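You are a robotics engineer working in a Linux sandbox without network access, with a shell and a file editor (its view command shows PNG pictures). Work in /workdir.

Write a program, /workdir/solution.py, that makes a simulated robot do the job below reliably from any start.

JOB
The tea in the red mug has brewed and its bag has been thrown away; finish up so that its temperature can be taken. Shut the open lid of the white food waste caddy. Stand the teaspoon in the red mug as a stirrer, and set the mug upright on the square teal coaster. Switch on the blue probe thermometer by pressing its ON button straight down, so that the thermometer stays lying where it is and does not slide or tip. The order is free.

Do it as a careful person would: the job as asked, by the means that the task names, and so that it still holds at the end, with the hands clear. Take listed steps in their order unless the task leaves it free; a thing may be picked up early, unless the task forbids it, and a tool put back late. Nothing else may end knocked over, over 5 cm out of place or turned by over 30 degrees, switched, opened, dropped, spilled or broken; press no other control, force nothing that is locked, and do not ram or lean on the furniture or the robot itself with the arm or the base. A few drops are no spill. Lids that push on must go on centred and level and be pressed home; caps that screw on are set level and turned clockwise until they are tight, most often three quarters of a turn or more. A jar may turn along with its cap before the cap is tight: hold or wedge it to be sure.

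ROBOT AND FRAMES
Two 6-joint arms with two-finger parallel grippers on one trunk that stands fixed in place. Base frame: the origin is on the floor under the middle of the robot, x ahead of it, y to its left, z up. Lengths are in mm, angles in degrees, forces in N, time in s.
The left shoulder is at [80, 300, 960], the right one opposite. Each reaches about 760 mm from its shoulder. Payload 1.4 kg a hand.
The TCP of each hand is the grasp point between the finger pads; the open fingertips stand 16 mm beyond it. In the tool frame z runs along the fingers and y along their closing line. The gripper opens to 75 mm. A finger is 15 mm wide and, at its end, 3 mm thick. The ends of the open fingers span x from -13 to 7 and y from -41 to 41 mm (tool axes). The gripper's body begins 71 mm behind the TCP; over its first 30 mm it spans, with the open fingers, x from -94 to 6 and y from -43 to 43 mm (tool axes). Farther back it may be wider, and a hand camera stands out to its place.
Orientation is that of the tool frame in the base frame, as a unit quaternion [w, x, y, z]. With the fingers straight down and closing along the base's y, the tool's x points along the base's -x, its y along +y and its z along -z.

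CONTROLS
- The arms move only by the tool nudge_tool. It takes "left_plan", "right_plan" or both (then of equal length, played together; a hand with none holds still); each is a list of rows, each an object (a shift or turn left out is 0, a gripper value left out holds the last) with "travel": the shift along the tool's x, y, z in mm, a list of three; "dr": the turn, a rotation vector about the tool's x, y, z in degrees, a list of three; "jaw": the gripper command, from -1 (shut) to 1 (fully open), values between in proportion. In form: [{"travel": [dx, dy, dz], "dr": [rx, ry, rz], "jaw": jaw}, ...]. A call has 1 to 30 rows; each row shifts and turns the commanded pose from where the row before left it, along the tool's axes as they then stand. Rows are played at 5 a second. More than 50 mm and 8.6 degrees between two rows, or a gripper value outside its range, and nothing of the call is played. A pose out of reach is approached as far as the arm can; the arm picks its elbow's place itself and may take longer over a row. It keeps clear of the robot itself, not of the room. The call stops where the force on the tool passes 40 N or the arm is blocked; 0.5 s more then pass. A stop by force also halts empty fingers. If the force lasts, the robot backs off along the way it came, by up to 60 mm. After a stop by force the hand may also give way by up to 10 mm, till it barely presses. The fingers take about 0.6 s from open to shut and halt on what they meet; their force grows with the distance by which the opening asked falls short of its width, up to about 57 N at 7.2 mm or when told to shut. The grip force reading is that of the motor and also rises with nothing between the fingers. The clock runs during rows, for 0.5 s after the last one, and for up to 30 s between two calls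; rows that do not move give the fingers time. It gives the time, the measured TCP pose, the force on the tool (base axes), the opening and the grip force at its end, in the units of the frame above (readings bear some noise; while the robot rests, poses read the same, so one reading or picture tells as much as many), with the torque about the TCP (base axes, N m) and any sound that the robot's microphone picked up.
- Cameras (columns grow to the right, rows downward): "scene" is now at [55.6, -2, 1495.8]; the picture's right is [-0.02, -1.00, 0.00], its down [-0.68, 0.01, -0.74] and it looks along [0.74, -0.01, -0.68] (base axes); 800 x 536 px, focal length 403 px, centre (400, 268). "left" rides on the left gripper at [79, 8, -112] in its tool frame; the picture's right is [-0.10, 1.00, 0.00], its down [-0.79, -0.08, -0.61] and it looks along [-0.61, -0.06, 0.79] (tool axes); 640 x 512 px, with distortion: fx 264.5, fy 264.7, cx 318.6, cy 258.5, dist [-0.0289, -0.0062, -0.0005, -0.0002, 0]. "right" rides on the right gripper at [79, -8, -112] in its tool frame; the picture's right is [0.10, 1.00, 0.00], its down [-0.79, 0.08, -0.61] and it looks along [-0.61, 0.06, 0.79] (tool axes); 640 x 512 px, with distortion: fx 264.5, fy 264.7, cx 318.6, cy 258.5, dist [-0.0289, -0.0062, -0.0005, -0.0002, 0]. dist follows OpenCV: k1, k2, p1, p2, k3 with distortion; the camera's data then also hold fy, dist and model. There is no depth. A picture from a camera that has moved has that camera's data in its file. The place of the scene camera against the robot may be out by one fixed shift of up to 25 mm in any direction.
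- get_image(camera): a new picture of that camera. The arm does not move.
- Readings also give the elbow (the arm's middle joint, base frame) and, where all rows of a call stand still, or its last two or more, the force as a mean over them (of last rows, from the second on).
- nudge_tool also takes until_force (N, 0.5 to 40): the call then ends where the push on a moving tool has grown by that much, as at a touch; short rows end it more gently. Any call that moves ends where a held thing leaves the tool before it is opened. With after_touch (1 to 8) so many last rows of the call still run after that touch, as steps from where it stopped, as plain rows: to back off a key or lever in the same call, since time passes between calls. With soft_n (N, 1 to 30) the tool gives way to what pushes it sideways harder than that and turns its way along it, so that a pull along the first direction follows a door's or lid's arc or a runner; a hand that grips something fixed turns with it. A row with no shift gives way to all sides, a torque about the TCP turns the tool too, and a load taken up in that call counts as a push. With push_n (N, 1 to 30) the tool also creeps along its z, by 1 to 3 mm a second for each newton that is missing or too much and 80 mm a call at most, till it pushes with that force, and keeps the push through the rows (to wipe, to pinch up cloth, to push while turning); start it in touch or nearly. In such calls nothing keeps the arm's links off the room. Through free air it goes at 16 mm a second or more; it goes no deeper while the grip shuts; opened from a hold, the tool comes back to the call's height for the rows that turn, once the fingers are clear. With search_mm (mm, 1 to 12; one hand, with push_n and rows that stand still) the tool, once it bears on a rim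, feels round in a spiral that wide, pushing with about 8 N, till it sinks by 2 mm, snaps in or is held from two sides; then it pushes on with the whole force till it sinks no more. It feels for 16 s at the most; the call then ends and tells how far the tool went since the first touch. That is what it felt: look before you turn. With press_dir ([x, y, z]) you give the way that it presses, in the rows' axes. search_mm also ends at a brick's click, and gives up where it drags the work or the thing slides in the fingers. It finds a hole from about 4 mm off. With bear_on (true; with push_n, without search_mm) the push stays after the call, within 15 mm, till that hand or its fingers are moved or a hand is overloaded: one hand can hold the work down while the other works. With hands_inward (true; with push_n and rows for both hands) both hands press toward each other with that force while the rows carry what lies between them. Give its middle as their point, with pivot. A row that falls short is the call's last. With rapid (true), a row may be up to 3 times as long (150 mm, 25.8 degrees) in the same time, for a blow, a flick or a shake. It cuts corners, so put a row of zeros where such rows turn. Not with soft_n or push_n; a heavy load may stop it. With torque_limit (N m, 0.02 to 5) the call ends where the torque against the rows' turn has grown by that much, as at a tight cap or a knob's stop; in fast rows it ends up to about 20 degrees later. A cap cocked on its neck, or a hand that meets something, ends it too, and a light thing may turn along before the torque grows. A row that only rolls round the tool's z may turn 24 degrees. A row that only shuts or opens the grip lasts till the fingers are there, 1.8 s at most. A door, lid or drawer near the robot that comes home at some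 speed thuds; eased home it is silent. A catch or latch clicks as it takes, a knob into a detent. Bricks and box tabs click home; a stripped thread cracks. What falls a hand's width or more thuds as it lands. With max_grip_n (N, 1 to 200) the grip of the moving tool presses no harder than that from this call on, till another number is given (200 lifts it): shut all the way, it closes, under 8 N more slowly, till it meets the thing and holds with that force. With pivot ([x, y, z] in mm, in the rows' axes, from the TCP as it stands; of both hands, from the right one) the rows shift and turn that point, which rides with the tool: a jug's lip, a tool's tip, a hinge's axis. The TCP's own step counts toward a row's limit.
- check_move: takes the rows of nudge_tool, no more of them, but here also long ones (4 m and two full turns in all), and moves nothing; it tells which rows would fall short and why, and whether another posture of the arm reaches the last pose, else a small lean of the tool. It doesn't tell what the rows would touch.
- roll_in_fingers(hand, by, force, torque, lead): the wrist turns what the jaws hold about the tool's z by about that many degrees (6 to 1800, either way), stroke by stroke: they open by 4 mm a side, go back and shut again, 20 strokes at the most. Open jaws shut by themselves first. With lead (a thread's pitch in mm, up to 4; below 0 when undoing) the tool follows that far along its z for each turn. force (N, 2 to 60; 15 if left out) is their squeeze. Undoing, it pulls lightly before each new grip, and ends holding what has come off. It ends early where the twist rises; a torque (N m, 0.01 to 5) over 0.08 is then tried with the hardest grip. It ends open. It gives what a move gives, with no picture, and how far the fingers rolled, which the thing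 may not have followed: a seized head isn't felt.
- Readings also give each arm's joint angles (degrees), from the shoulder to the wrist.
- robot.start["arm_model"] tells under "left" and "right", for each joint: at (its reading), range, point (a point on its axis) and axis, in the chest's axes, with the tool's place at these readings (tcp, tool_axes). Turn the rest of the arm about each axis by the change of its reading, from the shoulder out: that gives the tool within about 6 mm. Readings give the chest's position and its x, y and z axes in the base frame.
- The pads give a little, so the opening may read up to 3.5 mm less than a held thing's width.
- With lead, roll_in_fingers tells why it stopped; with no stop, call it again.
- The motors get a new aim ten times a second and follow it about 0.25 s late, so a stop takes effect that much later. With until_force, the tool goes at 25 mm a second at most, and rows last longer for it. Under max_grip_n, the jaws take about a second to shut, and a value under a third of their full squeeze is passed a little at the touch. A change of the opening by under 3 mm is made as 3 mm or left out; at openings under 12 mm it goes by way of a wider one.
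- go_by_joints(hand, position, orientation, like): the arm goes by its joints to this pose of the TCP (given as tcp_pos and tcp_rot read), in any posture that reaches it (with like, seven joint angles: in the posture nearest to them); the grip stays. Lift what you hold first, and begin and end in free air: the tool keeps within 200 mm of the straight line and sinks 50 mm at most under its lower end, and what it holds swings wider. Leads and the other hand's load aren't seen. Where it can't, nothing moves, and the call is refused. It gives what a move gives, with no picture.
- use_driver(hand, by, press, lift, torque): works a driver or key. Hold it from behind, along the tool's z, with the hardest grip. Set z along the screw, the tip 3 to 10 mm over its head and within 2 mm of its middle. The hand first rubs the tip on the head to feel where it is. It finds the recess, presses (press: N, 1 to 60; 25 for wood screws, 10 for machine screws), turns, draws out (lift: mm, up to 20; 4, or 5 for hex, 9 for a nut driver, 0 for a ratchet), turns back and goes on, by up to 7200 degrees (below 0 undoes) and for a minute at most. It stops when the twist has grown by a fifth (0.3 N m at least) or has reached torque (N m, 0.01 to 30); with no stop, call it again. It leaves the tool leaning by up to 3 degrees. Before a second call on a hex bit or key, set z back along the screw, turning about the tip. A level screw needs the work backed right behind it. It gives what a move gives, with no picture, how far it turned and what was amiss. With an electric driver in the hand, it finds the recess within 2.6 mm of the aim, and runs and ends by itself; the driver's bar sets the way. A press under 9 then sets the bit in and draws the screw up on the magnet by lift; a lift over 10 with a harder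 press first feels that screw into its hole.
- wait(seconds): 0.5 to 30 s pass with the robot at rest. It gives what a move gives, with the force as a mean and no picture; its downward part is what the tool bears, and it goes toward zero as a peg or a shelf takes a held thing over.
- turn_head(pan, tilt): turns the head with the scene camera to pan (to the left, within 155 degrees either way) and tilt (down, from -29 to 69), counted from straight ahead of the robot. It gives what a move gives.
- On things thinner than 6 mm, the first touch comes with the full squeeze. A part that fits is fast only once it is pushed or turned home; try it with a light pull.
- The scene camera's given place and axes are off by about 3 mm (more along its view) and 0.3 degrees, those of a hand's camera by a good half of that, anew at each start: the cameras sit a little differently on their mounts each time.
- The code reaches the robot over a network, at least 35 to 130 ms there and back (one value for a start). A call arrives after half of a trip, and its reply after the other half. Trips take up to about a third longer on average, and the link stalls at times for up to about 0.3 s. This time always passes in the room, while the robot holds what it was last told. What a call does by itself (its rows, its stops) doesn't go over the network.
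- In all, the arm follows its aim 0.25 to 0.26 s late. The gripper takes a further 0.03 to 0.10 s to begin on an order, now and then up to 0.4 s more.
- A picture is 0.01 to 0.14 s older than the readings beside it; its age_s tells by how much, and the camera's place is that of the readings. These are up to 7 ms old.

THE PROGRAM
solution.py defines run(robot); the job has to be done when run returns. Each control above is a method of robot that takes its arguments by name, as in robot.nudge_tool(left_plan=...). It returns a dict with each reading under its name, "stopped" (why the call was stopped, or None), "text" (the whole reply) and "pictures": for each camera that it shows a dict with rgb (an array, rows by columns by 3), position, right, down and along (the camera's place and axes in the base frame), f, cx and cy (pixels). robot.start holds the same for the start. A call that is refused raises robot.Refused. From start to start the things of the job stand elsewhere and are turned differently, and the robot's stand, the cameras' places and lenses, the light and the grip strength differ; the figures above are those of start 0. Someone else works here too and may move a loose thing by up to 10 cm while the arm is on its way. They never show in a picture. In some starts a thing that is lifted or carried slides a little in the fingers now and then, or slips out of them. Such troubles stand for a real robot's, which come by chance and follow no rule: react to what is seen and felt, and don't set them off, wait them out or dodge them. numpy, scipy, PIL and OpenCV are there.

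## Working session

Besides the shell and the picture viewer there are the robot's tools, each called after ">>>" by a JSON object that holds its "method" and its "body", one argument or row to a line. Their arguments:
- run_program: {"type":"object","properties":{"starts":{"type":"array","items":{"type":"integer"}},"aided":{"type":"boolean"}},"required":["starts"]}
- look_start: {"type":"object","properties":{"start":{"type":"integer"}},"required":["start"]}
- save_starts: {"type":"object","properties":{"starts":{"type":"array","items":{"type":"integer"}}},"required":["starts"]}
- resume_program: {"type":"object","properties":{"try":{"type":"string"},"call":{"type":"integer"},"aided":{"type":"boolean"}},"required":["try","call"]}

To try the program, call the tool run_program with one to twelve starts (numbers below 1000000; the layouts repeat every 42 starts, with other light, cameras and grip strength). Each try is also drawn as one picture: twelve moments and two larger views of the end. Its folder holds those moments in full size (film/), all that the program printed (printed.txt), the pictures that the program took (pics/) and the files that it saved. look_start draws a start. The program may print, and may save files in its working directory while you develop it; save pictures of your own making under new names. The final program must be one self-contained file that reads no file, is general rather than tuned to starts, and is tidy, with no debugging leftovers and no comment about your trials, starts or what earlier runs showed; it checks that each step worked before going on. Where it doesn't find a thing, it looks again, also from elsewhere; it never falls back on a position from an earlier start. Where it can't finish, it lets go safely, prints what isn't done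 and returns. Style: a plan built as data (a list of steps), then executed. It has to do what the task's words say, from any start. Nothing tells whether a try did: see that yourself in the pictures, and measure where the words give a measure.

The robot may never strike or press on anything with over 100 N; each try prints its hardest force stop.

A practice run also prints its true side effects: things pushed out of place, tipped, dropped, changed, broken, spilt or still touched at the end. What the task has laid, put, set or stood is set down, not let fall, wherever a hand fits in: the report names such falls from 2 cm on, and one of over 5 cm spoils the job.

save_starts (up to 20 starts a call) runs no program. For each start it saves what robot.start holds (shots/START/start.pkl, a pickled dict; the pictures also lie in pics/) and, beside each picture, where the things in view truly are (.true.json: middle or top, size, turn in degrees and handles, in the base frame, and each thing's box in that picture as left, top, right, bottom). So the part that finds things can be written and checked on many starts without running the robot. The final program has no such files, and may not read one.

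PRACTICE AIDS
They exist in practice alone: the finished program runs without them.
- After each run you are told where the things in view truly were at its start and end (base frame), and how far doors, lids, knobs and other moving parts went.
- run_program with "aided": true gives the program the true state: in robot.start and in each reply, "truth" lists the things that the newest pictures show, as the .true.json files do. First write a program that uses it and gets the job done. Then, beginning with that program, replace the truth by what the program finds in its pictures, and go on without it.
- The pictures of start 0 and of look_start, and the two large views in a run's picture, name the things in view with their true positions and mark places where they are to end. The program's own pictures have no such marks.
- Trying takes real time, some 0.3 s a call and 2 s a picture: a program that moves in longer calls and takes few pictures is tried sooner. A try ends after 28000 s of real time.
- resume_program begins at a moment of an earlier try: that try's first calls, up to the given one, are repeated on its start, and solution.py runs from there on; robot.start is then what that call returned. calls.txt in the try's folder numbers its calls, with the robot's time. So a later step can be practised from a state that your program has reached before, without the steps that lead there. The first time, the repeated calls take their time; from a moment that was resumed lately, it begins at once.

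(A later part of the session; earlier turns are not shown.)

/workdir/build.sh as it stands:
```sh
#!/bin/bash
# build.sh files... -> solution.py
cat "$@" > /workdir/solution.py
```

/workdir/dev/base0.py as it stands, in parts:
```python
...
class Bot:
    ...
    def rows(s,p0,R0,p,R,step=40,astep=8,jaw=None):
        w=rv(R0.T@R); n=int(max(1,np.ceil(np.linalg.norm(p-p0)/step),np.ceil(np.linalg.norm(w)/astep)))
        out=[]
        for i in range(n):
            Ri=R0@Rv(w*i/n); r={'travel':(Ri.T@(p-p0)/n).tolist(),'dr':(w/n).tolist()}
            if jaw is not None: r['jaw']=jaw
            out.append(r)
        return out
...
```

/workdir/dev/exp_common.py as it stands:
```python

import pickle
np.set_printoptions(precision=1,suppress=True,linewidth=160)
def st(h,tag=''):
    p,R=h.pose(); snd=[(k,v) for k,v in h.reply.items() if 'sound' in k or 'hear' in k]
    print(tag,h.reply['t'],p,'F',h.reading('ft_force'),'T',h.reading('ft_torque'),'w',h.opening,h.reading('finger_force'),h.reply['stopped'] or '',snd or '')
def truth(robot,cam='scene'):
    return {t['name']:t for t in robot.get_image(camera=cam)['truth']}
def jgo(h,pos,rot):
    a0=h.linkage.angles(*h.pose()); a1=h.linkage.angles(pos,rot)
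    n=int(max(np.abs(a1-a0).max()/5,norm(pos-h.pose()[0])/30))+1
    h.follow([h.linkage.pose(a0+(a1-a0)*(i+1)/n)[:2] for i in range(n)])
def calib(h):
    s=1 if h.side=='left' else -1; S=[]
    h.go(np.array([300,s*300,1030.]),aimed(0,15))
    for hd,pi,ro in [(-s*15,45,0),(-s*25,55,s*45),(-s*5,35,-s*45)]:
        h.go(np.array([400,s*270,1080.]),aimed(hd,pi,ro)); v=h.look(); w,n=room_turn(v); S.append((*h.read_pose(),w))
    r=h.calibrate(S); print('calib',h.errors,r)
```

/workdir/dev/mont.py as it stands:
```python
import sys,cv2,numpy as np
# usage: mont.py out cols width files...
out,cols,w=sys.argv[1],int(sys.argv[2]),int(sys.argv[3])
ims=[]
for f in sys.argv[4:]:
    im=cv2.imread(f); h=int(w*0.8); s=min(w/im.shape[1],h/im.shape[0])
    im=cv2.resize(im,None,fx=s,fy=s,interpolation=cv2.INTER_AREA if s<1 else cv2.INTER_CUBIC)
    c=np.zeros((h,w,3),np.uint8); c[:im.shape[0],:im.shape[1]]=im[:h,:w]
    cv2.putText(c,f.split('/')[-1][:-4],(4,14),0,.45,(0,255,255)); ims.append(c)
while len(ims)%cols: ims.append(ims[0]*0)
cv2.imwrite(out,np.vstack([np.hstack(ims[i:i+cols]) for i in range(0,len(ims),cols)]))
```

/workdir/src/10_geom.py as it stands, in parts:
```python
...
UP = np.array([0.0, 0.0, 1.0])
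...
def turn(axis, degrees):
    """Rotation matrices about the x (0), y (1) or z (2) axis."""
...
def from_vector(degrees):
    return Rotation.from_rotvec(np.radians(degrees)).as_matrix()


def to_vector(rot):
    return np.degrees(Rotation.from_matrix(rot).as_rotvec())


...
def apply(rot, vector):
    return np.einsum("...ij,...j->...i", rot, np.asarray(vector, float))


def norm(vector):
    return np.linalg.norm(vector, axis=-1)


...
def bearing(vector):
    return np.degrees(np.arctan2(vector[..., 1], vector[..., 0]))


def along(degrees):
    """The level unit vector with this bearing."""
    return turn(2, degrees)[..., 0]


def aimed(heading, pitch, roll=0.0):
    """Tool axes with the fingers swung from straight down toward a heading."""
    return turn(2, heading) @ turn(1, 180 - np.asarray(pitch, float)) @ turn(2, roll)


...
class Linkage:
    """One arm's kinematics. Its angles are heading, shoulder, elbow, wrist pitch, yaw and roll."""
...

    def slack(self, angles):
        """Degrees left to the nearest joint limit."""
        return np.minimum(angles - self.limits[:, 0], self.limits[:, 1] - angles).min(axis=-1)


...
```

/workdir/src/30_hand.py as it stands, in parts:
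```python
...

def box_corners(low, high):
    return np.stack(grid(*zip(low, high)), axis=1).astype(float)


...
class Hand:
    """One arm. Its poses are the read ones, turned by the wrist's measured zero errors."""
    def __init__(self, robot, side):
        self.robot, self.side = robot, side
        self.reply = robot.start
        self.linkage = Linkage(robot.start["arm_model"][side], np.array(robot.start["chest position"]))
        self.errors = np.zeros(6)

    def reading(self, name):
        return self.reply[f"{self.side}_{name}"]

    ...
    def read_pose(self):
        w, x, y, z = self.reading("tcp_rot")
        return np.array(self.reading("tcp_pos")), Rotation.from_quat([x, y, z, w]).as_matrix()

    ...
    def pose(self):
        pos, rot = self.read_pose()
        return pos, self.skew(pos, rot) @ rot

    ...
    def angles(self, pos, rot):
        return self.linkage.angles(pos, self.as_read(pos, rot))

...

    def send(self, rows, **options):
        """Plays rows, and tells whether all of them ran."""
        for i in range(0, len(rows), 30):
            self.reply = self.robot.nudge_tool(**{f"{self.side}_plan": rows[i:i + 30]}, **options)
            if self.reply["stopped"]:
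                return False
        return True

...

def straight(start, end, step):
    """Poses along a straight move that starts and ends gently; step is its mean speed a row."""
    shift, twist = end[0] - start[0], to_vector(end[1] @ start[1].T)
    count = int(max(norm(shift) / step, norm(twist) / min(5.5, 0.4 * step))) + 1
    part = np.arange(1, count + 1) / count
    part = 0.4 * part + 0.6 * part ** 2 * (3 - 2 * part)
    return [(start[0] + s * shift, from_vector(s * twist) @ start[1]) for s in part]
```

```bash
cd /workdir/runs/005_start6; cut -c1-170 printed.txt | grep -v -E '^(left_|chest|head)' | head -45; ls pics/*.png | tr '\n' ' '; python3 /workdir/dev/mont.py /tmp/a.png 3 480 $(ls pics/*right.png | sed -n '5,12p') $(ls pics/*scene.png | sed -n '4p')
```

```text
calib [ 0.5  0.   0.  -1.1  0.6 -4.6] 0.06473739805790402
2.346817019269878
0 21.2 [ 450.9 -108.3  948.2] F [-12.6, -4.4, -4.5] T [-0.01, -0.05, 0.0] w 0.0 39.7  
1 22.0 [ 452.1 -108.1  948.2] F [-0.7, 0.1, 0.6] T [-0.03, 0.03, -0.01] w 0.0 39.2  
2 22.9 [ 451.3 -108.1  945.6] F [-5.8, -2.5, -2.6] T [-0.05, -0.01, 0.0] w 0.0 39.6  
3 23.7 [ 451.4 -108.1  945.6] F [-4.4, -1.9, -1.6] T [-0.07, -0.04, -0.01] w 0.0 39.3  
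4 24.5 [ 452.3 -107.8  945.5] F [-0.8, -0.2, 1.7] T [-0.03, -0.03, -0.01] w 0.0 39.1  
5 25.4 [ 452.3 -107.8  941.9] F [-12.2, -5.2, -3.4] T [-0.03, -0.08, -0.01] w 0.0 39.1  
6 26.2 [ 453.3 -107.7  941.6] F [-1.8, -1.0, 0.2] T [-0.05, 0.01, 0.02] w 0.0 39.0  
7 27.1 [ 453.6 -107.6  940.2] F [-1.0, 0.7, 0.6] T [-0.04, -0.01, -0.02] w 0.0 39.0  
8 27.9 [ 453.6 -107.9  936.2] F [5.4, 2.1, 3.5] T [-0.05, 0.0, 0.0] w 0.0 39.4  
9 28.7 [ 453.6 -108.   934.8] F [7.3, 4.3, 4.8] T [-0.07, -0.01, -0.02] w 0.0 39.4  [('heard', 'click')]
10 29.6 [ 453.5 -107.9  935.3] F [12.5, 5.3, 5.7] T [-0.08, 0.04, -0.02] w 0.0 38.7  
11 30.4 [ 453.6 -107.9  934.7] F [10.2, 4.6, 5.8] T [-0.09, -0.02, -0.03] w 0.0 39.4  
12 31.2 [ 453.6 -108.   934.6] F [7.2, 3.2, 5.0] T [-0.08, -0.03, -0.03] w 0.0 39.3  
13 32.0 [ 453.6 -108.   934.5] F [5.6, 3.7, 5.4] T [-0.02, -0.09, -0.01] w 0.0 39.4  
14 32.9 [ 453.5 -108.   934.4] F [6.2, 3.1, 6.9] T [-0.06, -0.03, -0.03] w 0.0 39.1  
15 33.7 [ 453.5 -108.   934.3] F [6.6, 3.4, 7.8] T [-0.07, -0.05, -0.04] w 0.0 38.7  
16 34.5 [ 453.5 -107.7  934. ] F [5.4, 3.0, 6.4] T [-0.07, -0.06, -0.02] w 0.0 39.7  
17 35.4 [ 453.4 -107.6  934.1] F [7.1, 2.8, 7.2] T [-0.06, -0.02, -0.04] w 0.0 39.2  
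18 36.2 [ 453.3 -107.6  933.9] F [4.9, 2.8, 8.6] T [-0.05, -0.05, -0.02] w 0.0 39.7  
19 37.0 [ 453.3 -107.6  933.8] F [6.6, 3.6, 8.3] T [-0.11, -0.03, 0.01] w 0.0 39.2  
20 37.8 [ 453.3 -107.6  933.8] F [5.3, 2.7, 8.6] T [-0.13, -0.05, -0.01] w 0.0 38.9  
21 38.6 [ 453.3 -107.6  933.7] F [5.7, 3.5, 9.9] T [-0.1, -0.02, -0.03] w 0.0 39.6  
t: 38.6
right_tcp_pos: [453.3, -107.6, 933.7]
right_tcp_rot: [0.029, -0.042, 0.999, 0.012]
right_ft_force: [5.7, 3.5, 9.9]
right_ft_torque: [-0.1, -0.02, -0.03]
right_grip_width: 0.0
right_finger_force: 39.6
right_joint angles: [24.2, 47.5, 0.0, 47.7, 81.3, 90.0, 19.3]
right_elbow: [256.1, -212.1, 1138.0]
right joints allow a turn about the tool's z of: [100.0, -140.0]
{'name': 'probe thermometer button', 'centre': [457.0, -107.0, 915.0], 'handles': [[457.0, -107.0, 918.0]], 'moves': 'slides', 'axis': [0.0, 0.0, -1.0], 'now': 3.0, 'shut
 40.8 [ 452.5 -108.2  937.6] F [7.0, 3.5, 2.5] T [-0.08, 0.07, -0.04] w 0.0 39.4  
{'name': 'probe thermometer button', 'centre': [456.0, -107.0, 918.0], 'handles': [[456.0, -107.0, 921.0]], 'moves': 'slides', 'axis': [0.0, 0.0, -1.0], 'now': 0.2, 'shut
D 681.9523434880272
0.24383790577976358
at grasp 50.7 [699.3 -66.9 987.2] F [1.8, 1.5, 1.5] T [-0.03, 0.15, -0.06] w 30.0 0.1  
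shut 52.5 [700.3 -65.9 989.5] F [-1.3, -0.3, 1.6] T [-0.02, 0.13, -0.05] w 8.6 50.7  
{'name': 'mug', 'centre': [703.0, -33.0, 947.0], 'size': [117.0, 78.0, 92.0], 'yaw': -8.0, 'tilt': 1, 'foot_top_z': [900.0, 994.0], 'handles': [[754.0, -40.0, 954.0]]}
lift 53.8 [699.1 -65.5 990.6] F [-9.5, -2.5, -2.5] T [0.04, -0.02, -0.04] w 8.2 50.4  
{'name': 'mug', 'centre': [703.0, -33.0, 947.0], 'size': [117.0, 78.0, 92.0], 'yaw': -9.0, 'tilt': 1, 'foot_top_z': [900.0, 994.0], 'handles': [[754.0, -41.0, 954.0]]}
lift 55.0 [697.5 -67.  990.8] F [-8.2, -2.0, -2.5] T [0.08, -0.03, 0.04] w 7.9 50.9  
pics/000_left.png pics/000_right.png pics/000_scene.png pics/003_right.png pics/006_right.png pics/008_right.png pics/009_scene.png pics/018_right.png pics/045_right.png pics/048_right.png pics/049_scene.png pics/054_right.png pics/056_right.png pics/058_right.png pics/061_right.png pics/062_scene.png pics/064_right.png pics/066_right.png pics/068_right.png pics/070_right.png pics/073_right.png pics/075_right.png pics/078_scene.png pics/090_scene.png 
```

View /tmp/a.png

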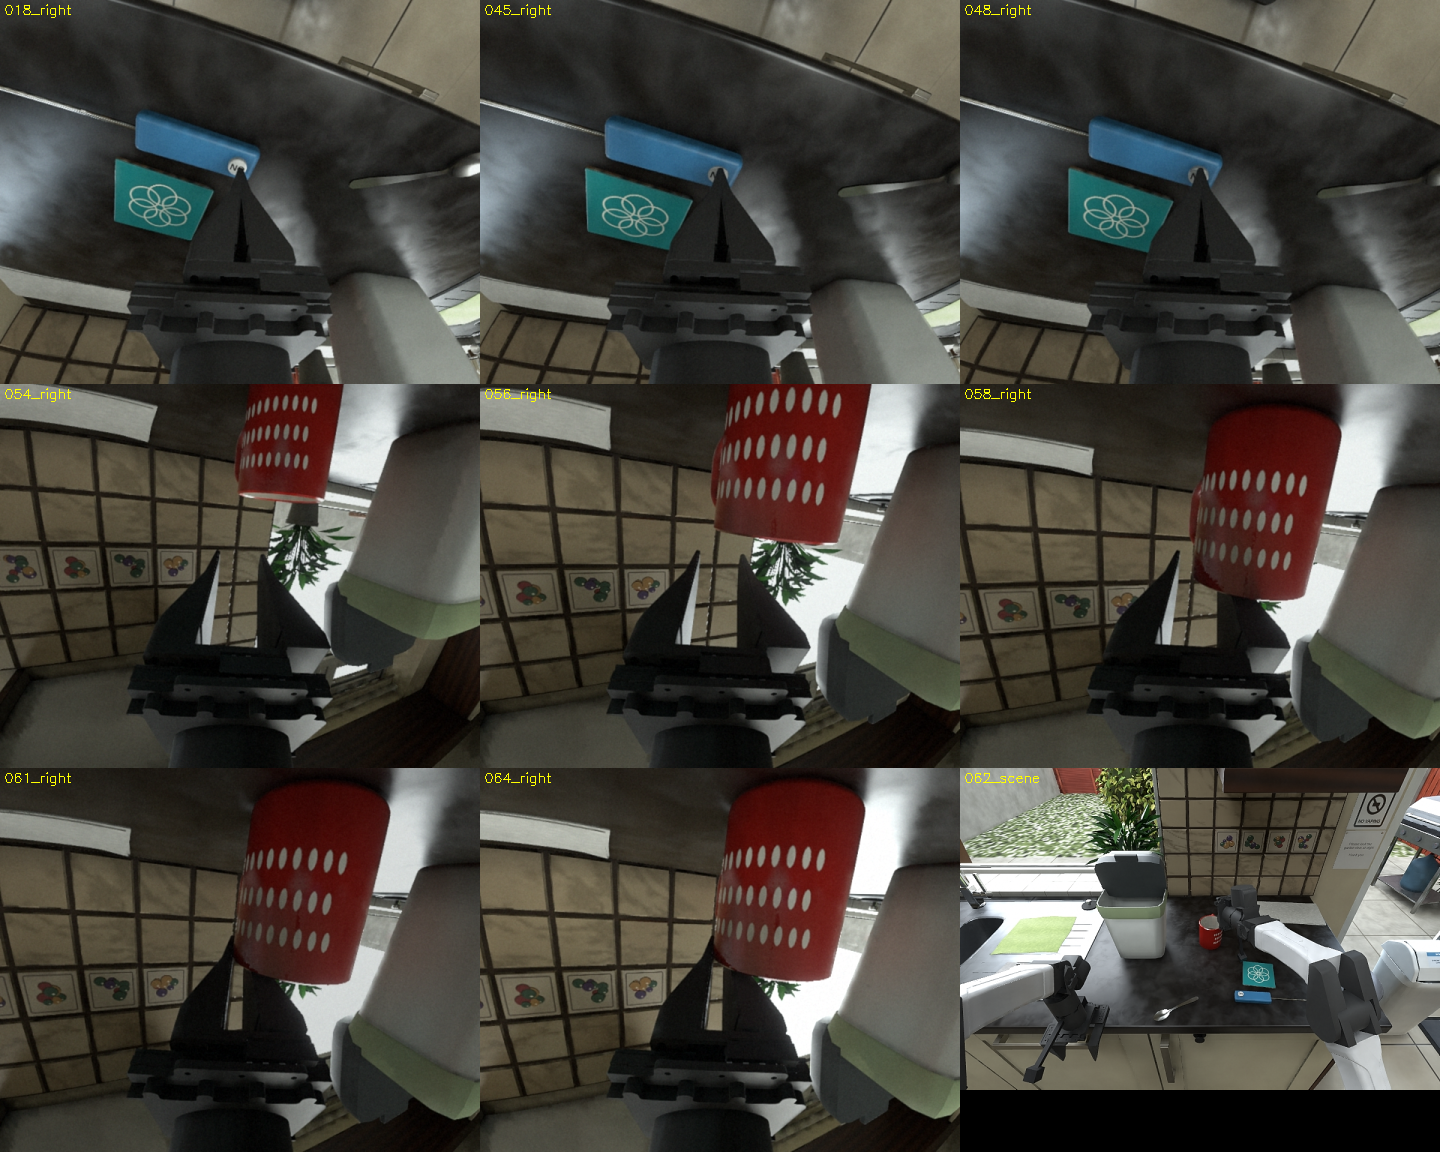

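```bash
cd /workdir; cat > dev/e2.py <<'E'
def run(robot):
    rng=np.random.default_rng(0); log=[]
    for side in ('right','left'):
        h=Hand(robot,side); L=h.linkage; s=1 if side=='left' else -1
        cmd=[*h.read_pose()]
        def to(a1,step=4):
            a0=L.angles(*cmd); n=int(np.abs(a1-a0).max()/step)+1; n=max(n,int(norm(L.pose(a1)[0]-cmd[0])/25)+1); rows=[]
            for i in range(n):
                p,R=L.pose(a0+(a1-a0)*(i+1)/n)[:2]
                rows.append({'travel':(cmd[1].T@(p-cmd[0])).tolist(),'dr':to_vector(cmd[1].T@R).tolist()}); cmd[:]=p,R
            h.send(rows); m1=L.angles(*h.read_pose()); h.reply=robot.wait(seconds=1.0)
            log.append((side,a0,a1,m1,L.angles(*h.read_pose()),h.reading('ft_force'),h.reading('ft_torque')))
        to(L.angles(np.array([300,s*300,1030.]),aimed(0,15)))
        for p,R in [([420,s*280,1050],aimed(-s*5,30)),([520 if s>0 else 680,s*300 if s>0 else -230,1060],aimed(-s*5,68))]:
            c=L.angles(np.array(p,float),R); to(c); a=c
            for i in range(22):
                sc=[.5,1,3][i%3]; a=a+(c-a)*.2+rng.normal(size=6)*sc*[1,.5,.7,1,1.5,2]; to(a)
        to(L.angles(np.array([330,s*300,1030.]),aimed(0,15)))
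    pickle.dump((log,robot.start),open('log.pkl','wb'))
E
./build.sh src/10_geom.py src/30_hand.py dev/exp_common.py dev/e2.py
```

```text
(no output)
```

>>> {"method": "run_program", "body": {
  "starts": [6,2]
}}

```text
start 6: the program ran to its end; ended at 260 s after 192 calls; force stops 0; side effects: none; picture: runs/006_start6/film.png
truly, at the start (base frame, mm): caddy lid middle [708.0, 200.0, 1155.0], turned to 75.0 degrees (shut 0.0, open 75.0); probe thermometer button middle [457.0, -107.0, 918.0], slid to -0.0 (shut 0.0, open 3.0); teaspoon middle [423.0, 69.0, 905.0], turned 121.0 degrees; mug middle [706.0, -37.0, 946.0], turned -15.0 degrees; coaster middle [540.0, -173.0, 903.0], turned 172.0 degrees; probe thermometer middle [450.0, -198.0, 908.0], turned -94.0 degrees; cleaning cloth middle [521.0, 515.0, 906.0], its own corners [[493.0, 642.0, 904.0], [458.0, 406.0, 904.0], [461.0, 405.0, 906.0], [495.0, 639.0, 906.0]], 56% lying open; food waste caddy middle [660.0, 200.0, 1008.0], turned -90.0 degrees; dishwasher door middle [430.0, 450.0, 520.0], turned to -0.0 degrees (shut 0.0, open 88.0); end cupboard door middle [409.0, -137.0, 511.0], turned to 0.0 degrees (shut 0.0, open 105.0)
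truly, at the end (base frame, mm): caddy lid middle [708.0, 200.0, 1155.0], turned to 75.0 degrees (shut 0.0, open 75.0); probe thermometer button middle [457.0, -107.0, 918.0], slid to -0.0 (shut 0.0, open 3.0); teaspoon middle [423.0, 69.0, 905.0], turned 121.0 degrees; mug middle [706.0, -37.0, 946.0], turned -15.0 degrees; coaster middle [540.0, -173.0, 903.0], turned 172.0 degrees; probe thermometer middle [450.0, -198.0, 908.0], turned -94.0 degrees; cleaning cloth middle [521.0, 515.0, 906.0], its own corners [[493.0, 642.0, 904.0], [458.0, 406.0, 904.0], [461.0, 405.0, 906.0], [495.0, 639.0, 906.0]], 56% lying open; food waste caddy middle [660.0, 200.0, 1008.0], turned -90.0 degrees
truly, parts that move: caddy lid turns from 0 (shut) to 75 (open) degrees: 75 at the start, 75 to 75 on the way, 75 at the end; probe thermometer button slides from 0 (shut) to 3 (open) mm: -0 at the start, -0 to -0 on the way, -0 at the end; dishwasher door turns from 0 (shut) to 88 (open) degrees: -0 at the start, -0 to -0 on the way, -0 at the end; end cupboard door turns from 0 (shut) to 105 (open) degrees: 0 at the start, 0 to 0 on the way, 0 at the end

start 2: the program ran to its end; ended at 254 s after 192 calls; force stops 0; side effects: none; picture: runs/006_start2/film.png
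truly, at the start (base frame, mm): caddy lid middle [758.0, 150.0, 1155.0], turned to 75.0 degrees (shut 0.0, open 75.0); probe thermometer button middle [505.0, -184.0, 918.0], slid to -0.0 (shut 0.0, open 3.0); teaspoon middle [526.0, 79.0, 905.0], turned 162.0 degrees; mug middle [534.0, -42.0, 946.0], turned 46.0 degrees; coaster middle [723.0, -271.0, 903.0], turned -129.0 degrees; probe thermometer middle [483.0, -273.0, 908.0], turned -104.0 degrees; cleaning cloth middle [571.0, 465.0, 906.0], its own corners [[543.0, 592.0, 904.0], [508.0, 356.0, 904.0], [511.0, 355.0, 906.0], [545.0, 589.0, 906.0]], 56% lying open; dishwasher door middle [480.0, 400.0, 520.0], turned to -0.0 degrees (shut 0.0, open 88.0); end cupboard door middle [459.0, -187.0, 511.0], turned to 0.0 degrees (shut 0.0, open 105.0); food waste caddy middle [710.0, 150.0, 1008.0], turned -90.0 degrees
truly, at the end (base frame, mm): caddy lid middle [758.0, 150.0, 1155.0], turned to 75.0 degrees (shut 0.0, open 75.0); probe thermometer button middle [505.0, -184.0, 918.0], slid to -0.0 (shut 0.0, open 3.0); teaspoon middle [526.0, 79.0, 905.0], turned 162.0 degrees; mug middle [534.0, -42.0, 946.0], turned 46.0 degrees; coaster middle [723.0, -271.0, 903.0], turned -129.0 degrees; probe thermometer middle [483.0, -273.0, 908.0], turned -104.0 degrees; cleaning cloth middle [571.0, 465.0, 906.0], its own corners [[543.0, 592.0, 904.0], [508.0, 356.0, 904.0], [511.0, 355.0, 906.0], [545.0, 589.0, 906.0]], 56% lying open; food waste caddy middle [710.0, 150.0, 1008.0], turned -90.0 degrees
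truly, parts that move: caddy lid turns from 0 (shut) to 75 (open) degrees: 75 at the start, 75 to 75 on the way, 75 at the end; probe thermometer button slides from 0 (shut) to 3 (open) mm: -0 at the start, -0 to -0 on the way, -0 at the end; dishwasher door turns from 0 (shut) to 88 (open) degrees: -0 at the start, -0 to -0 on the way, -0 at the end; end cupboard door turns from 0 (shut) to 105 (open) degrees: 0 at the start, 0 to 0 on the way, 0 at the end
```

```bash
cd /workdir; cat > dev/t_fr.py <<'E'
exec(open('src/10_geom.py').read())
import pickle,glob
np.set_printoptions(precision=2,suppress=True,linewidth=160)
for run in sorted(glob.glob('runs/006*')):
  log,st=pickle.load(open(run+'/log.pkl','rb'))
  for side in('right','left'):
    L=Linkage(st['arm_model'][side],np.array(st['chest position']))
    Z=[l for l in log if l[0]==side]; D=[];Tq=[];Dir=[];Mv=[];Cr=[]
    prev=None
    for _,a0,a1,m1,m,F,T in Z:
        p,R=L.pose(m)[:2]; J=[]
        for i in range(6):
            p2,R2=L.pose(m+np.eye(6)[i]*.01)[:2]; J.append(np.r_[(p2-p)/1000,np.radians(to_vector(R2@R.T))]/np.radians(.01))
        tau=-np.array(J)@np.r_[F,T]
        if prev is not None: D.append(a1-m);Tq.append(tau);Dir.append(a1-prev);Mv.append(m-prev);Cr.append(m-m1)
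        prev=m
    D,Tq,Dir,Mv,Cr=map(np.array,(D,Tq,Dir,Mv,Cr))
    print(run,side,'creep',np.abs(Cr).mean(0))
    for i in range(6):
        k=np.polyfit(np.radians(D[:,i]),Tq[:,i],1); r=np.std(Tq[:,i]-np.polyval(k,np.radians(D[:,i])))
        u=Mv[:,i]>.3; d=Mv[:,i]<-.3; o=np.abs(Mv[:,i])<.12
        print(i,'kp %.0f off %.2f res %.2f'%(k[0],k[1],r),' up %.2f+-%.2f down %.2f+-%.2f'%(D[u,i].mean(),D[u,i].std(),D[d,i].mean(),D[d,i].std()),'stuck',o.sum(),(D[o,i].min().round(2),D[o,i].max().round(2)) if o.any() else '')
E
python3 dev/t_fr.py
```

```text
runs/006_start2 right creep [0.04 0.04 0.08 0.07 0.06 0.04]
0 kp 47 off -0.05 res 0.26  up 0.23+-0.10 down -0.16+-0.10 stuck 6 (np.float64(-0.25), np.float64(0.13))
1 kp -10 off -0.14 res 0.49  up 0.49+-0.14 down -0.57+-0.23 stuck 23 (np.float64(-0.63), np.float64(0.37))
2 kp 71 off 0.21 res 0.82  up 0.01+-0.35 down -0.60+-0.30 stuck 9 (np.float64(-0.8), np.float64(0.87))
3 kp 28 off -0.04 res 0.66  up 0.40+-0.14 down -0.27+-0.25 stuck 5 (np.float64(-0.24), np.float64(0.35))
4 kp -2 off 0.01 res 0.10  up 0.25+-0.17 down -0.31+-0.15 stuck 3 (np.float64(-0.18), np.float64(-0.04))
5 kp 7 off -0.01 res 0.04  up 0.31+-0.15 down -0.19+-0.18 stuck 3 (np.float64(0.04), np.float64(0.44))
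runs/006_start2 left creep [0.03 0.03 0.05 0.05 0.07 0.03]
0 kp 50 off 0.01 res 0.23  up 0.25+-0.14 down -0.20+-0.17 stuck 4 (np.float64(-0.45), np.float64(-0.04))
1 kp 8 off -0.10 res 0.42  up 0.57+-0.18 down -0.40+-0.20 stuck 20 (np.float64(-0.42), np.float64(0.62))
2 kp 84 off 0.24 res 0.59  up 0.19+-0.22 down -0.52+-0.29 stuck 13 (np.float64(-0.62), np.float64(0.61))
3 kp -12 off 0.02 res 0.53  up 0.39+-0.26 down -0.15+-0.23 stuck 12 (np.float64(-0.43), np.float64(0.43))
4 kp 1 off 0.00 res 0.12  up 0.34+-0.20 down -0.37+-0.23 stuck 1 (np.float64(0.24), np.float64(0.24))
5 kp 8 off 0.02 res 0.04  up 0.11+-0.12 down -0.34+-0.17 stuck 2 (np.float64(-0.16), np.float64(0.27))
runs/006_start6 right creep [0.04 0.03 0.07 0.05 0.07 0.04]
0 kp 51 off 0.02 res 0.28  up 0.18+-0.10 down -0.18+-0.12 stuck 6 (np.float64(-0.22), np.float64(0.24))
1 kp 22 off 0.09 res 0.56  up 0.56+-0.16 down -0.67+-0.32 stuck 25 (np.float64(-0.69), np.float64(0.99))
2 kp 51 off 0.14 res 0.75  up 0.29+-0.43 down -0.31+-0.46 stuck 13 (np.float64(-0.38), np.float64(0.45))
3 kp 30 off 0.12 res 0.54  up 0.23+-0.37 down -0.34+-0.31 stuck 9 (np.float64(-0.7), np.float64(0.39))
4 kp -2 off -0.01 res 0.12  up 0.33+-0.14 down -0.27+-0.16 stuck 3 (np.float64(0.1), np.float64(0.31))
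5 kp 6 off -0.01 res 0.04  up 0.38+-0.13 down -0.27+-0.18 stuck 5 (np.float64(-0.24), np.float64(0.27))
runs/006_start6 left creep [0.04 0.04 0.05 0.06 0.05 0.03]
0 kp 46 off 0.17 res 0.25  up 0.05+-0.09 down -0.36+-0.14 stuck 7 (np.float64(-0.35), np.float64(0.07))
1 kp -1 off -0.15 res 0.48  up 0.38+-0.13 down -0.58+-0.13 stuck 22 (np.float64(-0.66), np.float64(0.39))
2 kp 89 off 0.04 res 0.62  up 0.37+-0.16 down -0.51+-0.23 stuck 12 (np.float64(-0.66), np.float64(0.56))
3 kp -6 off -0.06 res 0.57  up 0.16+-0.17 down -0.32+-0.25 stuck 8 (np.float64(-0.5), np.float64(0.69))
4 kp 2 off -0.01 res 0.12  up 0.12+-0.17 down -0.50+-0.18 stuck 3 (np.float64(-0.16), np.float64(-0.07))
5 kp 5 off 0.01 res 0.04  up 0.22+-0.17 down -0.38+-0.13 stuck 4 (np.float64(-0.23), np.float64(0.1))
```

```bash
cd /workdir; python3 - <<'E'
s=open('src/30_hand.py').read()
i=s.index('    def send(self'); j=s.index('def straight(')
s=s[:i]+'''    def here(self):
        return self.linkage.angles(*self.read_pose())

    def give(self, angles, force):
        """How far the soft joints' aim must lead them for the tool to exert a force."""
        return np.degrees(apply(self.linkage.levers(angles), force) / STIFFNESS)

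    def play(self, aims, **options):
        """Sends joint aims as rows, and tells whether all of them ran."""
        limits = self.linkage.limits
        aims = np.clip(aims, limits[:, 0] + 0.5, limits[:, 1] - 0.5)
        pos, rot, _ = self.linkage.pose(np.vstack([self.aim, aims]))
        rows = []
        for i in range(len(aims)):
            shift, twist, axes = pos[i + 1] - pos[i], to_vector(rot[i].T @ rot[i + 1]), rot[i]
            count = int(max(norm(shift) / 48, norm(twist) / 8.4)) + 1
            for _ in range(count):
                rows.append({"travel": (axes.T @ shift / count).tolist(), "dr": (twist / count).tolist()})
                axes = axes @ from_vector(twist / count)
        self.aim = aims[-1]
        return self.send(rows, **options)

    def send(self, rows, **options):
        for i in range(0, len(rows), 30):
            self.reply = self.robot.nudge_tool(**{f"{self.side}_plan": rows[i:i + 30]}, **options)
            if self.reply["stopped"]:
                self.aim = self.here() + self.give(self.here(), self.force)
                return False
        return True

    def follow(self, path, force=None, eager=1.0):
        """Goes through joint angles, a row each, leading the joints by their friction and load."""
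        start = last = self.here()
        force = self.force if force is None else force
        lead = self.aim - start - self.give(start, self.force)
        drag = np.clip(lead, -FRICTION, FRICTION)
        rest, aims = lead - drag, []
        for i, angles in enumerate(path):
            step = angles - last
            drag = drag + eager * (np.clip(drag + 4 * step, -FRICTION, FRICTION) - drag)
            now = self.force + (force - self.force) * (i + 1) / len(path)
            aims.append(angles + self.give(angles, now) + drag + rest)
            last = angles
        self.force = force
        return self.play(np.array(aims))

    def go(self, pos, rot=None, step=25.0):
        """Goes straight to a pose."""
        start = self.pose()
        return self.follow(self.angles(*straight(start, (pos, start[1] if rot is None else rot), step)))

    def settle(self, pos, rot, within=1.2, tries=5):
        """Takes out what the soft joints left between the tool and a pose."""
        for _ in range(tries):
            at, axes = self.pose()
            if norm(pos - at) < within and norm(to_vector(rot @ axes.T)) < within:
                break
            self.follow([self.here() + 0.8 * (self.angles(pos, rot) - self.here())], eager=0.6)
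        return norm(pos - self.pose()[0])

    def exert(self, force, rows=2):
        """Changes the force that the tool is to exert where it stands."""
        here = self.here()
        change = self.give(here, force - self.force)
        self.force = force
        return self.play(self.aim + np.outer(np.arange(1, rows + 1) / rows, change))

    def set_jaws(self, opening, rows=2, **options):
        self.send([{"jaw": opening / 37.5 - 1}] * rows, **options)
        return self.opening


def straight(start, end, step):
    """Places and axes along a straight move that starts and ends gently; step is a row's mean."""
    shift, twist = end[0] - start[0], to_vector(end[1] @ start[1].T)
    count = int(max(norm(shift) / step, norm(twist) / min(5.5, 0.4 * step))) + 1
    part = np.arange(1, count + 1)[:, None] / count
    part = 0.4 * part + 0.6 * part ** 2 * (3 - 2 * part)
    return start[0] + part * shift, from_vector(part * twist) @ start[1]
'''
s=s.replace("        self.errors = np.zeros(6)\n","        self.errors = np.zeros(6)\n        self.aim = self.here()\n        self.force = np.zeros(3)\n")
s=s.replace("def box_corners","STIFFNESS = np.array([80.0, 80.0, 80.0, 10.0, 10.0, 10.0])\nFRICTION = np.array([0.2, 0.5, 0.37, 0.3, 0.3, 0.28])\n\n\ndef box_corners")
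open('src/30_hand.py','w').write(s)
s=open('src/10_geom.py').read()
s=s.replace('''    def slack(self''','''    def levers(self, angles):
        """Metres that the TCP moves for a radian of each joint, one row a joint."""
        return (self.pose(angles + 0.01 * np.eye(6))[0] - self.pose(angles)[0]) / np.radians(10.0)

    def slack(self''')
open('src/10_geom.py','w').write(s)
s=open('dev/exp_common.py').read()
s=s.replace("h.follow([h.linkage.pose(a0+(a1-a0)*(i+1)/n)[:2] for i in range(n)])","h.follow([a0+(a1-a0)*(i+1)/n for i in range(n)])").replace("a0=h.linkage.angles(*h.pose()); a1=h.linkage.angles(pos,rot)","a0=h.here(); a1=h.angles(pos,rot)")
s=s.replace("h.reading('finger_force'),","h.reading('finger_force'),'bias',h.aim-h.here(),").replace("'T',h.reading('ft_torque'),","")
open('dev/exp_common.py','w').write(s)
E
cat > dev/e3.py <<'E'
def mugs(robot,cam='right'):
    m=truth(robot,cam).get('mug'); return (m['centre'],m['yaw'],m['tilt'],m['foot_top_z']) if m else None
def run(robot):
    h=Hand(robot,'right'); calib(h)
    T={t['name']:t for t in robot.start['truth']}
    mug=T['mug']; c=np.array(mug['centre'])-19.5*along(mug['yaw']); c[2]=992
    d=c-h.linkage.base; hd=bearing(d)-3.3; D=norm(d[:2]); print('D',D)
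    pitch=70 if D>670 else 52; R=aimed(hd,pitch); tipc=np.array([7,0,16.])
    g=c+along(hd-90)*35-UP*(18 if D>670 else 27)+along(hd)*(17 if D>670 else 12)-R@tipc
    h.set_jaws(30); jgo(h,g+UP*45-along(hd)*60,R); h.go(g+UP*36,R); print(h.pose()[0]-g,h.settle(g+UP*36,R))
    h.go(g,R,step=6); print(h.pose()[0]-g,h.settle(g,R)); st(h,'at grasp')
    h.set_jaws(0,rows=4); st(h,'shut'); print(mugs(robot))
    g,R=h.pose(); print('give/N',h.give(h.here(),UP)*10)
    for i in range(8):
        h.exert(h.force+UP*1.0); st(h,'lift'); print('   ',to_vector(h.pose()[1]@R.T),mugs(robot))
        if h.pose()[0][2]>g[2]+8: break
    print(h.settle(g+UP*20,R)); st(h,'up'); print(mugs(robot))
    h.reply=robot.wait(seconds=15); st(h,'waited'); print(mugs(robot))
    h.go(g+UP*20+along(hd-90)*100,turn(2,-8)@R,step=12); st(h,'side'); print(mugs(robot))
    h.go(g+UP*20,R,step=12); st(h,'back'); print(mugs(robot))
    h.go(g,R,step=4); st(h,'down'); h.exert(UP*0,rows=5); st(h,'unloaded'); print(mugs(robot))
    h.set_jaws(30); st(h,'open'); h.go(g+UP*45,R,step=8); print(mugs(robot))
    r=robot.nudge_tool(right_plan=[{'travel':[0,0,45]}]*4); print([ (k,v) for k,v in r.items() if k not in robot.start and k!='truth'],r['stopped'])
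E
./build.sh src/10_geom.py src/30_hand.py dev/exp_common.py dev/e3.py
```

```text
(no output)
```

>>> {"method": "run_program", "body": {
  "starts": [6,1],
  "aided": true
}}

```text
start 6: the program ran to its end; ended at 67 s after 51 calls; force stops 0; side effects: none; picture: runs/007_start6/film.png
truly, at the start (base frame, mm): caddy lid middle [708.0, 200.0, 1155.0], turned to 75.0 degrees (shut 0.0, open 75.0); probe thermometer button middle [457.0, -107.0, 918.0], slid to -0.0 (shut 0.0, open 3.0); teaspoon middle [423.0, 69.0, 905.0], turned 121.0 degrees; mug middle [706.0, -37.0, 946.0], turned -15.0 degrees; coaster middle [540.0, -173.0, 903.0], turned 172.0 degrees; probe thermometer middle [450.0, -198.0, 908.0], turned -94.0 degrees; cleaning cloth middle [521.0, 515.0, 906.0], its own corners [[493.0, 642.0, 904.0], [458.0, 406.0, 904.0], [461.0, 405.0, 906.0], [495.0, 639.0, 906.0]], 56% lying open; food waste caddy middle [660.0, 200.0, 1008.0], turned -90.0 degrees; dishwasher door middle [430.0, 450.0, 520.0], turned to -0.0 degrees (shut 0.0, open 88.0); end cupboard door middle [409.0, -137.0, 511.0], turned to 0.0 degrees (shut 0.0, open 105.0)
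truly, at the end (base frame, mm): caddy lid middle [708.0, 200.0, 1155.0], turned to 75.0 degrees (shut 0.0, open 75.0); probe thermometer button middle [457.0, -107.0, 918.0], slid to -0.0 (shut 0.0, open 3.0); teaspoon middle [423.0, 69.0, 905.0], turned 121.0 degrees; mug middle [728.0, -37.0, 946.0], turned -33.0 degrees; coaster middle [540.0, -173.0, 903.0], turned 172.0 degrees; probe thermometer middle [450.0, -198.0, 908.0], turned -94.0 degrees; food waste caddy middle [660.0, 200.0, 1008.0], turned -90.0 degrees; cleaning cloth middle [521.0, 515.0, 906.0], its own corners [[493.0, 642.0, 904.0], [458.0, 406.0, 904.0], [461.0, 405.0, 906.0], [495.0, 639.0, 906.0]], 56% lying open; tea towel middle [866.0, -316.0, 901.0], its own corners [[806.0, -138.0, 901.0], [782.0, -478.0, 901.0], [786.0, -480.0, 902.0], [811.0, -142.0, 903.0]], 55% lying open; dishwasher door middle [430.0, 450.0, 520.0], turned to -0.0 degrees (shut 0.0, open 88.0)
truly, parts that move: caddy lid turns from 0 (shut) to 75 (open) degrees: 75 at the start, 75 to 75 on the way, 75 at the end; probe thermometer button slides from 0 (shut) to 3 (open) mm: -0 at the start, -0 to -0 on the way, -0 at the end; dishwasher door turns from 0 (shut) to 88 (open) degrees: -0 at the start, -0 to -0 on the way, -0 at the end; end cupboard door turns from 0 (shut) to 105 (open) degrees: 0 at the start, 0 to 0 on the way, 0 at the end
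[-0.  -0.7  0.3  1.3 -0.2 -0.3]  
shut 27.0 [703.8 -62.3 987.6] F [4.1, 1.3, 0.6] w 11.2 51.0 bias [-0.1 -0.6  0.5  1.1 -0.1 -0.3]  
([705.0, -35.0, 947.0], -11.0, 1, [900.0, 994.0])
give/N [  0.   -4.8  -3.3 -12.   -0.1   0.2]
lift 28.1 [703.5 -61.8 988.4] F [5.8, 1.7, -0.2] w 11.2 51.1 bias [-0.1 -1.   0.3 -0.2 -0.1 -0.3]  
    [0. 0. 0.] ([705.0, -35.0, 947.0], -11.0, 1, [900.0, 994.0])
lift 29.3 [704.  -62.6 988.7] F [-1.2, -0.2, -2.6] w 11.2 51.1 bias [ 0.  -1.5  0.1 -1.5  0.1 -0.3]  
    [0.1 0.  0.1] ([705.0, -35.0, 947.0], -11.0, 1, [900.0, 994.0])
lift 30.5 [703.9 -62.  989.1] F [-4.4, -2.0, -3.8] w 11.2 51.2 bias [-0.  -2.  -0.1 -2.8  0.  -0.3]  
    [0.1 0.  0.1] ([705.0, -35.0, 947.0], -12.0, 1, [900.0, 995.0])
lift 31.7 [704.  -62.5 991.6] F [3.7, 0.7, -3.1] w 10.6 51.0 bias [-0.  -2.3 -0.5 -4.  -0.  -0.2]  
    [ 0.1 -0.2  0. ] ([707.0, -35.0, 949.0], -13.0, 3, [899.0, 998.0])
lift 32.9 [704.5 -62.7 993.8] F [6.1, 1.7, -3.9] w 9.9 50.9 bias [ 0.  -2.5 -1.3 -4.4  0.   0. ]  
    [ 0.2 -0.8  0.1] ([710.0, -35.0, 950.0], -14.0, 5, [899.0, 1002.0])
lift 34.1 [705.  -61.5 995.9] F [-6.9, -3.4, -6.6] w 9.2 51.2 bias [-0.1 -3.  -1.3 -5.5 -0.   0.4]  
    [-0.1 -1.3  0.3] ([713.0, -35.0, 952.0], -16.0, 8, [898.0, 1007.0])
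4.710626285325487
up 38.5 [ 704.1  -62.2 1012.3] F [-7.3, -2.9, -5.0] w 8.2 51.2 bias [ 0.1 -1.5 -1.1 -5.8 -0.1  0.4]  
([715.0, -35.0, 970.0], -20.0, 9, [913.0, 1026.0])
waited 54.3 [ 704.   -62.2 1011.9] F [-2.1, -1.2, -3.2] w 8.2 51.8 bias [ 0.  -1.5 -1.2 -5.7 -0.2  0.5]  
([715.0, -34.0, 969.0], -20.0, 9, [912.0, 1026.0])
side 56.9 [ 737.  -156.5 1011.9] F [-14.5, -2.7, -8.1] w 6.9 51.1 bias [-0.2 -0.9 -2.6 -5.3 -0.3  0.6]  
([754.0, -128.0, 971.0], -31.0, 13, [911.0, 1031.0])
back 59.4 [706.5 -61.8 997.2] F [-5.1, -2.2, -5.8] w 6.9 50.6 bias [ 0.1 -2.9 -1.6 -5.3 -0.2  0.9]  
([721.0, -33.0, 955.0], -23.0, 11, [895.0, 1014.0])
down 60.8 [706.8 -62.1 998. ] F [15.5, 5.8, -2.6] w 6.9 51.1 bias [-0.2 -3.4 -0.2 -6.2 -0.6  0.9]  
unloaded 62.4 [706.5 -64.1 994.6] F [10.5, 4.0, 3.2] w 6.9 50.6 bias [ 0.  -0.4  1.   1.6 -0.5  0.5]  
([721.0, -33.0, 955.0], -24.0, 13, [895.0, 1016.0])
open 63.8 [705.9 -63.6 993.6] F [4.2, 1.6, 0.6] w 30.0 0.2 bias [ 0.1 -0.5  1.2  1.1  0.1  0.3]  
([728.0, -37.0, 946.0], -33.0, 0, [900.0, 992.0])
[('right hand out of reach, approached as far as the arm can', 'row 1 (row 1: the arm is stretched; short by 19.0 mm and 0.0 degrees)'), ("right joints allow a turn about the tool's z of", [20.0, -30.0])] None

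start 1: the program ran to its end; ended at 68 s after 52 calls; force stops 0; side effects: mug is still touched; picture: runs/007_start1/film.png
truly, at the start (base frame, mm): caddy lid middle [708.0, 300.0, 1155.0], turned to 75.0 degrees (shut 0.0, open 75.0); probe thermometer button middle [486.0, -87.0, 918.0], slid to -0.0 (shut 0.0, open 3.0); teaspoon middle [466.0, 67.0, 905.0], turned 143.0 degrees; mug middle [607.0, -5.0, 946.0], turned 71.0 degrees; coaster middle [643.0, -228.0, 903.0], turned -83.0 degrees; probe thermometer middle [432.0, -161.0, 908.0], turned -126.0 degrees; food waste caddy middle [660.0, 300.0, 1008.0], turned -90.0 degrees; cleaning cloth middle [521.0, 615.0, 906.0], its own corners [[493.0, 742.0, 904.0], [458.0, 506.0, 904.0], [461.0, 505.0, 906.0], [495.0, 739.0, 906.0]], 56% lying open
truly, at the end (base frame, mm): caddy lid middle [708.0, 300.0, 1155.0], turned to 75.0 degrees (shut 0.0, open 75.0); probe thermometer button middle [486.0, -87.0, 918.0], slid to -0.0 (shut 0.0, open 3.0); teaspoon middle [466.0, 67.0, 905.0], turned 143.0 degrees; mug middle [603.0, -11.0, 946.0], turned 72.0 degrees; coaster middle [643.0, -228.0, 903.0], turned -83.0 degrees; probe thermometer middle [432.0, -161.0, 908.0], turned -126.0 degrees; tea towel middle [866.0, -216.0, 901.0], its own corners [[806.0, -38.0, 901.0], [782.0, -378.0, 901.0], [786.0, -380.0, 902.0], [811.0, -42.0, 903.0]], 55% lying open; food waste caddy middle [660.0, 300.0, 1008.0], turned -90.0 degrees; cleaning cloth middle [521.0, 615.0, 906.0], its own corners [[493.0, 742.0, 904.0], [458.0, 506.0, 904.0], [461.0, 505.0, 906.0], [495.0, 739.0, 906.0]], 56% lying open
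truly, parts that move: caddy lid turns from 0 (shut) to 75 (open) degrees: 75 at the start, 75 to 75 on the way, 75 at the end; probe thermometer button slides from 0 (shut) to 3 (open) mm: -0 at the start, -0 to -0 on the way, -0 at the end
.0, -5.0, 946.0], 74.0, 1, [900.0, 993.0])
give/N [ 0.  -4.2 -2.9 -9.1  0.1  0. ]
lift 27.0 [617.9 -53.9 980.9] F [-0.6, 0.7, -2.1] w 8.6 59.6 bias [-0.1 -0.5 -0.8 -0.6  0.3 -0.2]  
    [ 0.2 -0.1 -0.1] ([605.0, -5.0, 947.0], 74.0, 1, [900.0, 994.0])
lift 28.2 [617.1 -54.  982. ] F [-5.5, -2.8, -4.3] w 8.6 58.7 bias [-0.1 -1.  -0.5 -2.3  0.3 -0.1]  
    [-0.   0.2 -0. ] ([604.0, -6.0, 947.0], 74.0, 2, [899.0, 994.0])
lift 29.4 [617.6 -54.8 982.5] F [-2.4, -0.5, -3.1] w 8.6 58.8 bias [-0.  -1.5 -0.6 -3.3  0.4 -0.1]  
    [-0.   0.1 -0. ] ([604.0, -6.0, 947.0], 74.0, 2, [899.0, 995.0])
lift 30.5 [618.  -55.3 983.7] F [3.9, 2.2, -3.2] w 8.6 58.5 bias [ 0.1 -1.9 -0.8 -4.2  0.5  0.2]  
    [-0.1 -0.   0.2] ([604.0, -7.0, 947.0], 74.0, 2, [899.0, 995.0])
lift 31.7 [620.2 -55.3 985.2] F [6.8, 3.3, -1.5] w 8.6 59.1 bias [-0.  -2.1 -1.5 -4.1 -0.1  0.5]  
    [-0.3 -1.  -0. ] ([607.0, -8.0, 948.0], 74.0, 3, [899.0, 997.0])
lift 32.9 [621.  -53.8 987.2] F [6.3, 2.6, -3.1] w 8.6 59.2 bias [-0.2 -2.5 -1.8 -4.6 -0.3  0.4]  
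    [-0.2 -1.5 -0.1] ([609.0, -7.0, 950.0], 73.0, 3, [901.0, 998.0])
lift 34.0 [626.1 -54.6 996.4] F [-5.6, -1.3, -8.1] w 8.6 58.8 bias [ 0.1 -2.8 -1.2 -5.  -0.2  0.6]  
    [ 0.4 -2.9 -0.2] ([614.0, -5.0, 959.0], 74.0, 5, [910.0, 1009.0])
1.2206555615734227
up 38.5 [ 618.2  -54.  1001.7] F [-7.8, -3.5, -6.8] w 8.4 59.4 bias [ 0.  -1.  -1.7 -3.9 -0.4  0.6]  
([606.0, -7.0, 965.0], 73.0, 2, [917.0, 1014.0])
waited 54.5 [ 618.4  -53.2 1002.1] F [-4.8, -1.9, -5.2] w 8.4 59.2 bias [-0.  -1.2 -1.3 -4.1 -0.5  0.5]  
([606.0, -7.0, 965.0], 73.0, 2, [917.0, 1014.0])
side 57.1 [ 660.4 -145.5 1004.8] F [2.4, 2.6, -2.3] w 8.4 59.9 bias [-0.2 -1.4 -1.2 -4.2 -0.6  0.5]  
([654.0, -97.0, 969.0], 66.0, 3, [920.0, 1017.0])
back 59.6 [619.9 -52.9 997.4] F [4.1, 2.0, -4.2] w 8.4 58.8 bias [ 0.1 -2.7 -1.3 -4.  -0.2  0.9]  
([608.0, -7.0, 960.0], 74.0, 3, [911.0, 1009.0])
down 61.5 [619.6 -55.2 990.6] F [7.8, 3.0, -2.1] w 8.4 58.6 bias [-0.1 -2.8 -0.8 -4.7 -0.6  1.2]  
unloaded 63.1 [613.3 -57.1 981.1] F [0.9, 0.3, 1.1] w 8.4 59.2 bias [-0.1  0.3  0.1  0.9 -0.5  0.1]  
([602.0, -10.0, 947.0], 73.0, 2, [899.0, 994.0])
open 64.5 [612.7 -56.9 980.6] F [1.7, 1.0, 0.5] w 29.4 0.0 bias [-0.1  0.4 -0.1  0.9 -0.3  0.1]  
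([603.0, -11.0, 946.0], 72.0, 0, [900.0, 992.0])
[('right hand out of reach, approached as far as the arm can', 'row 2 (row 2: the arm is stretched; short by 44.0 mm and 0.0 degrees)'), ("right joints allow a turn about the tool's z of", [110.0, -120.0])] None
```

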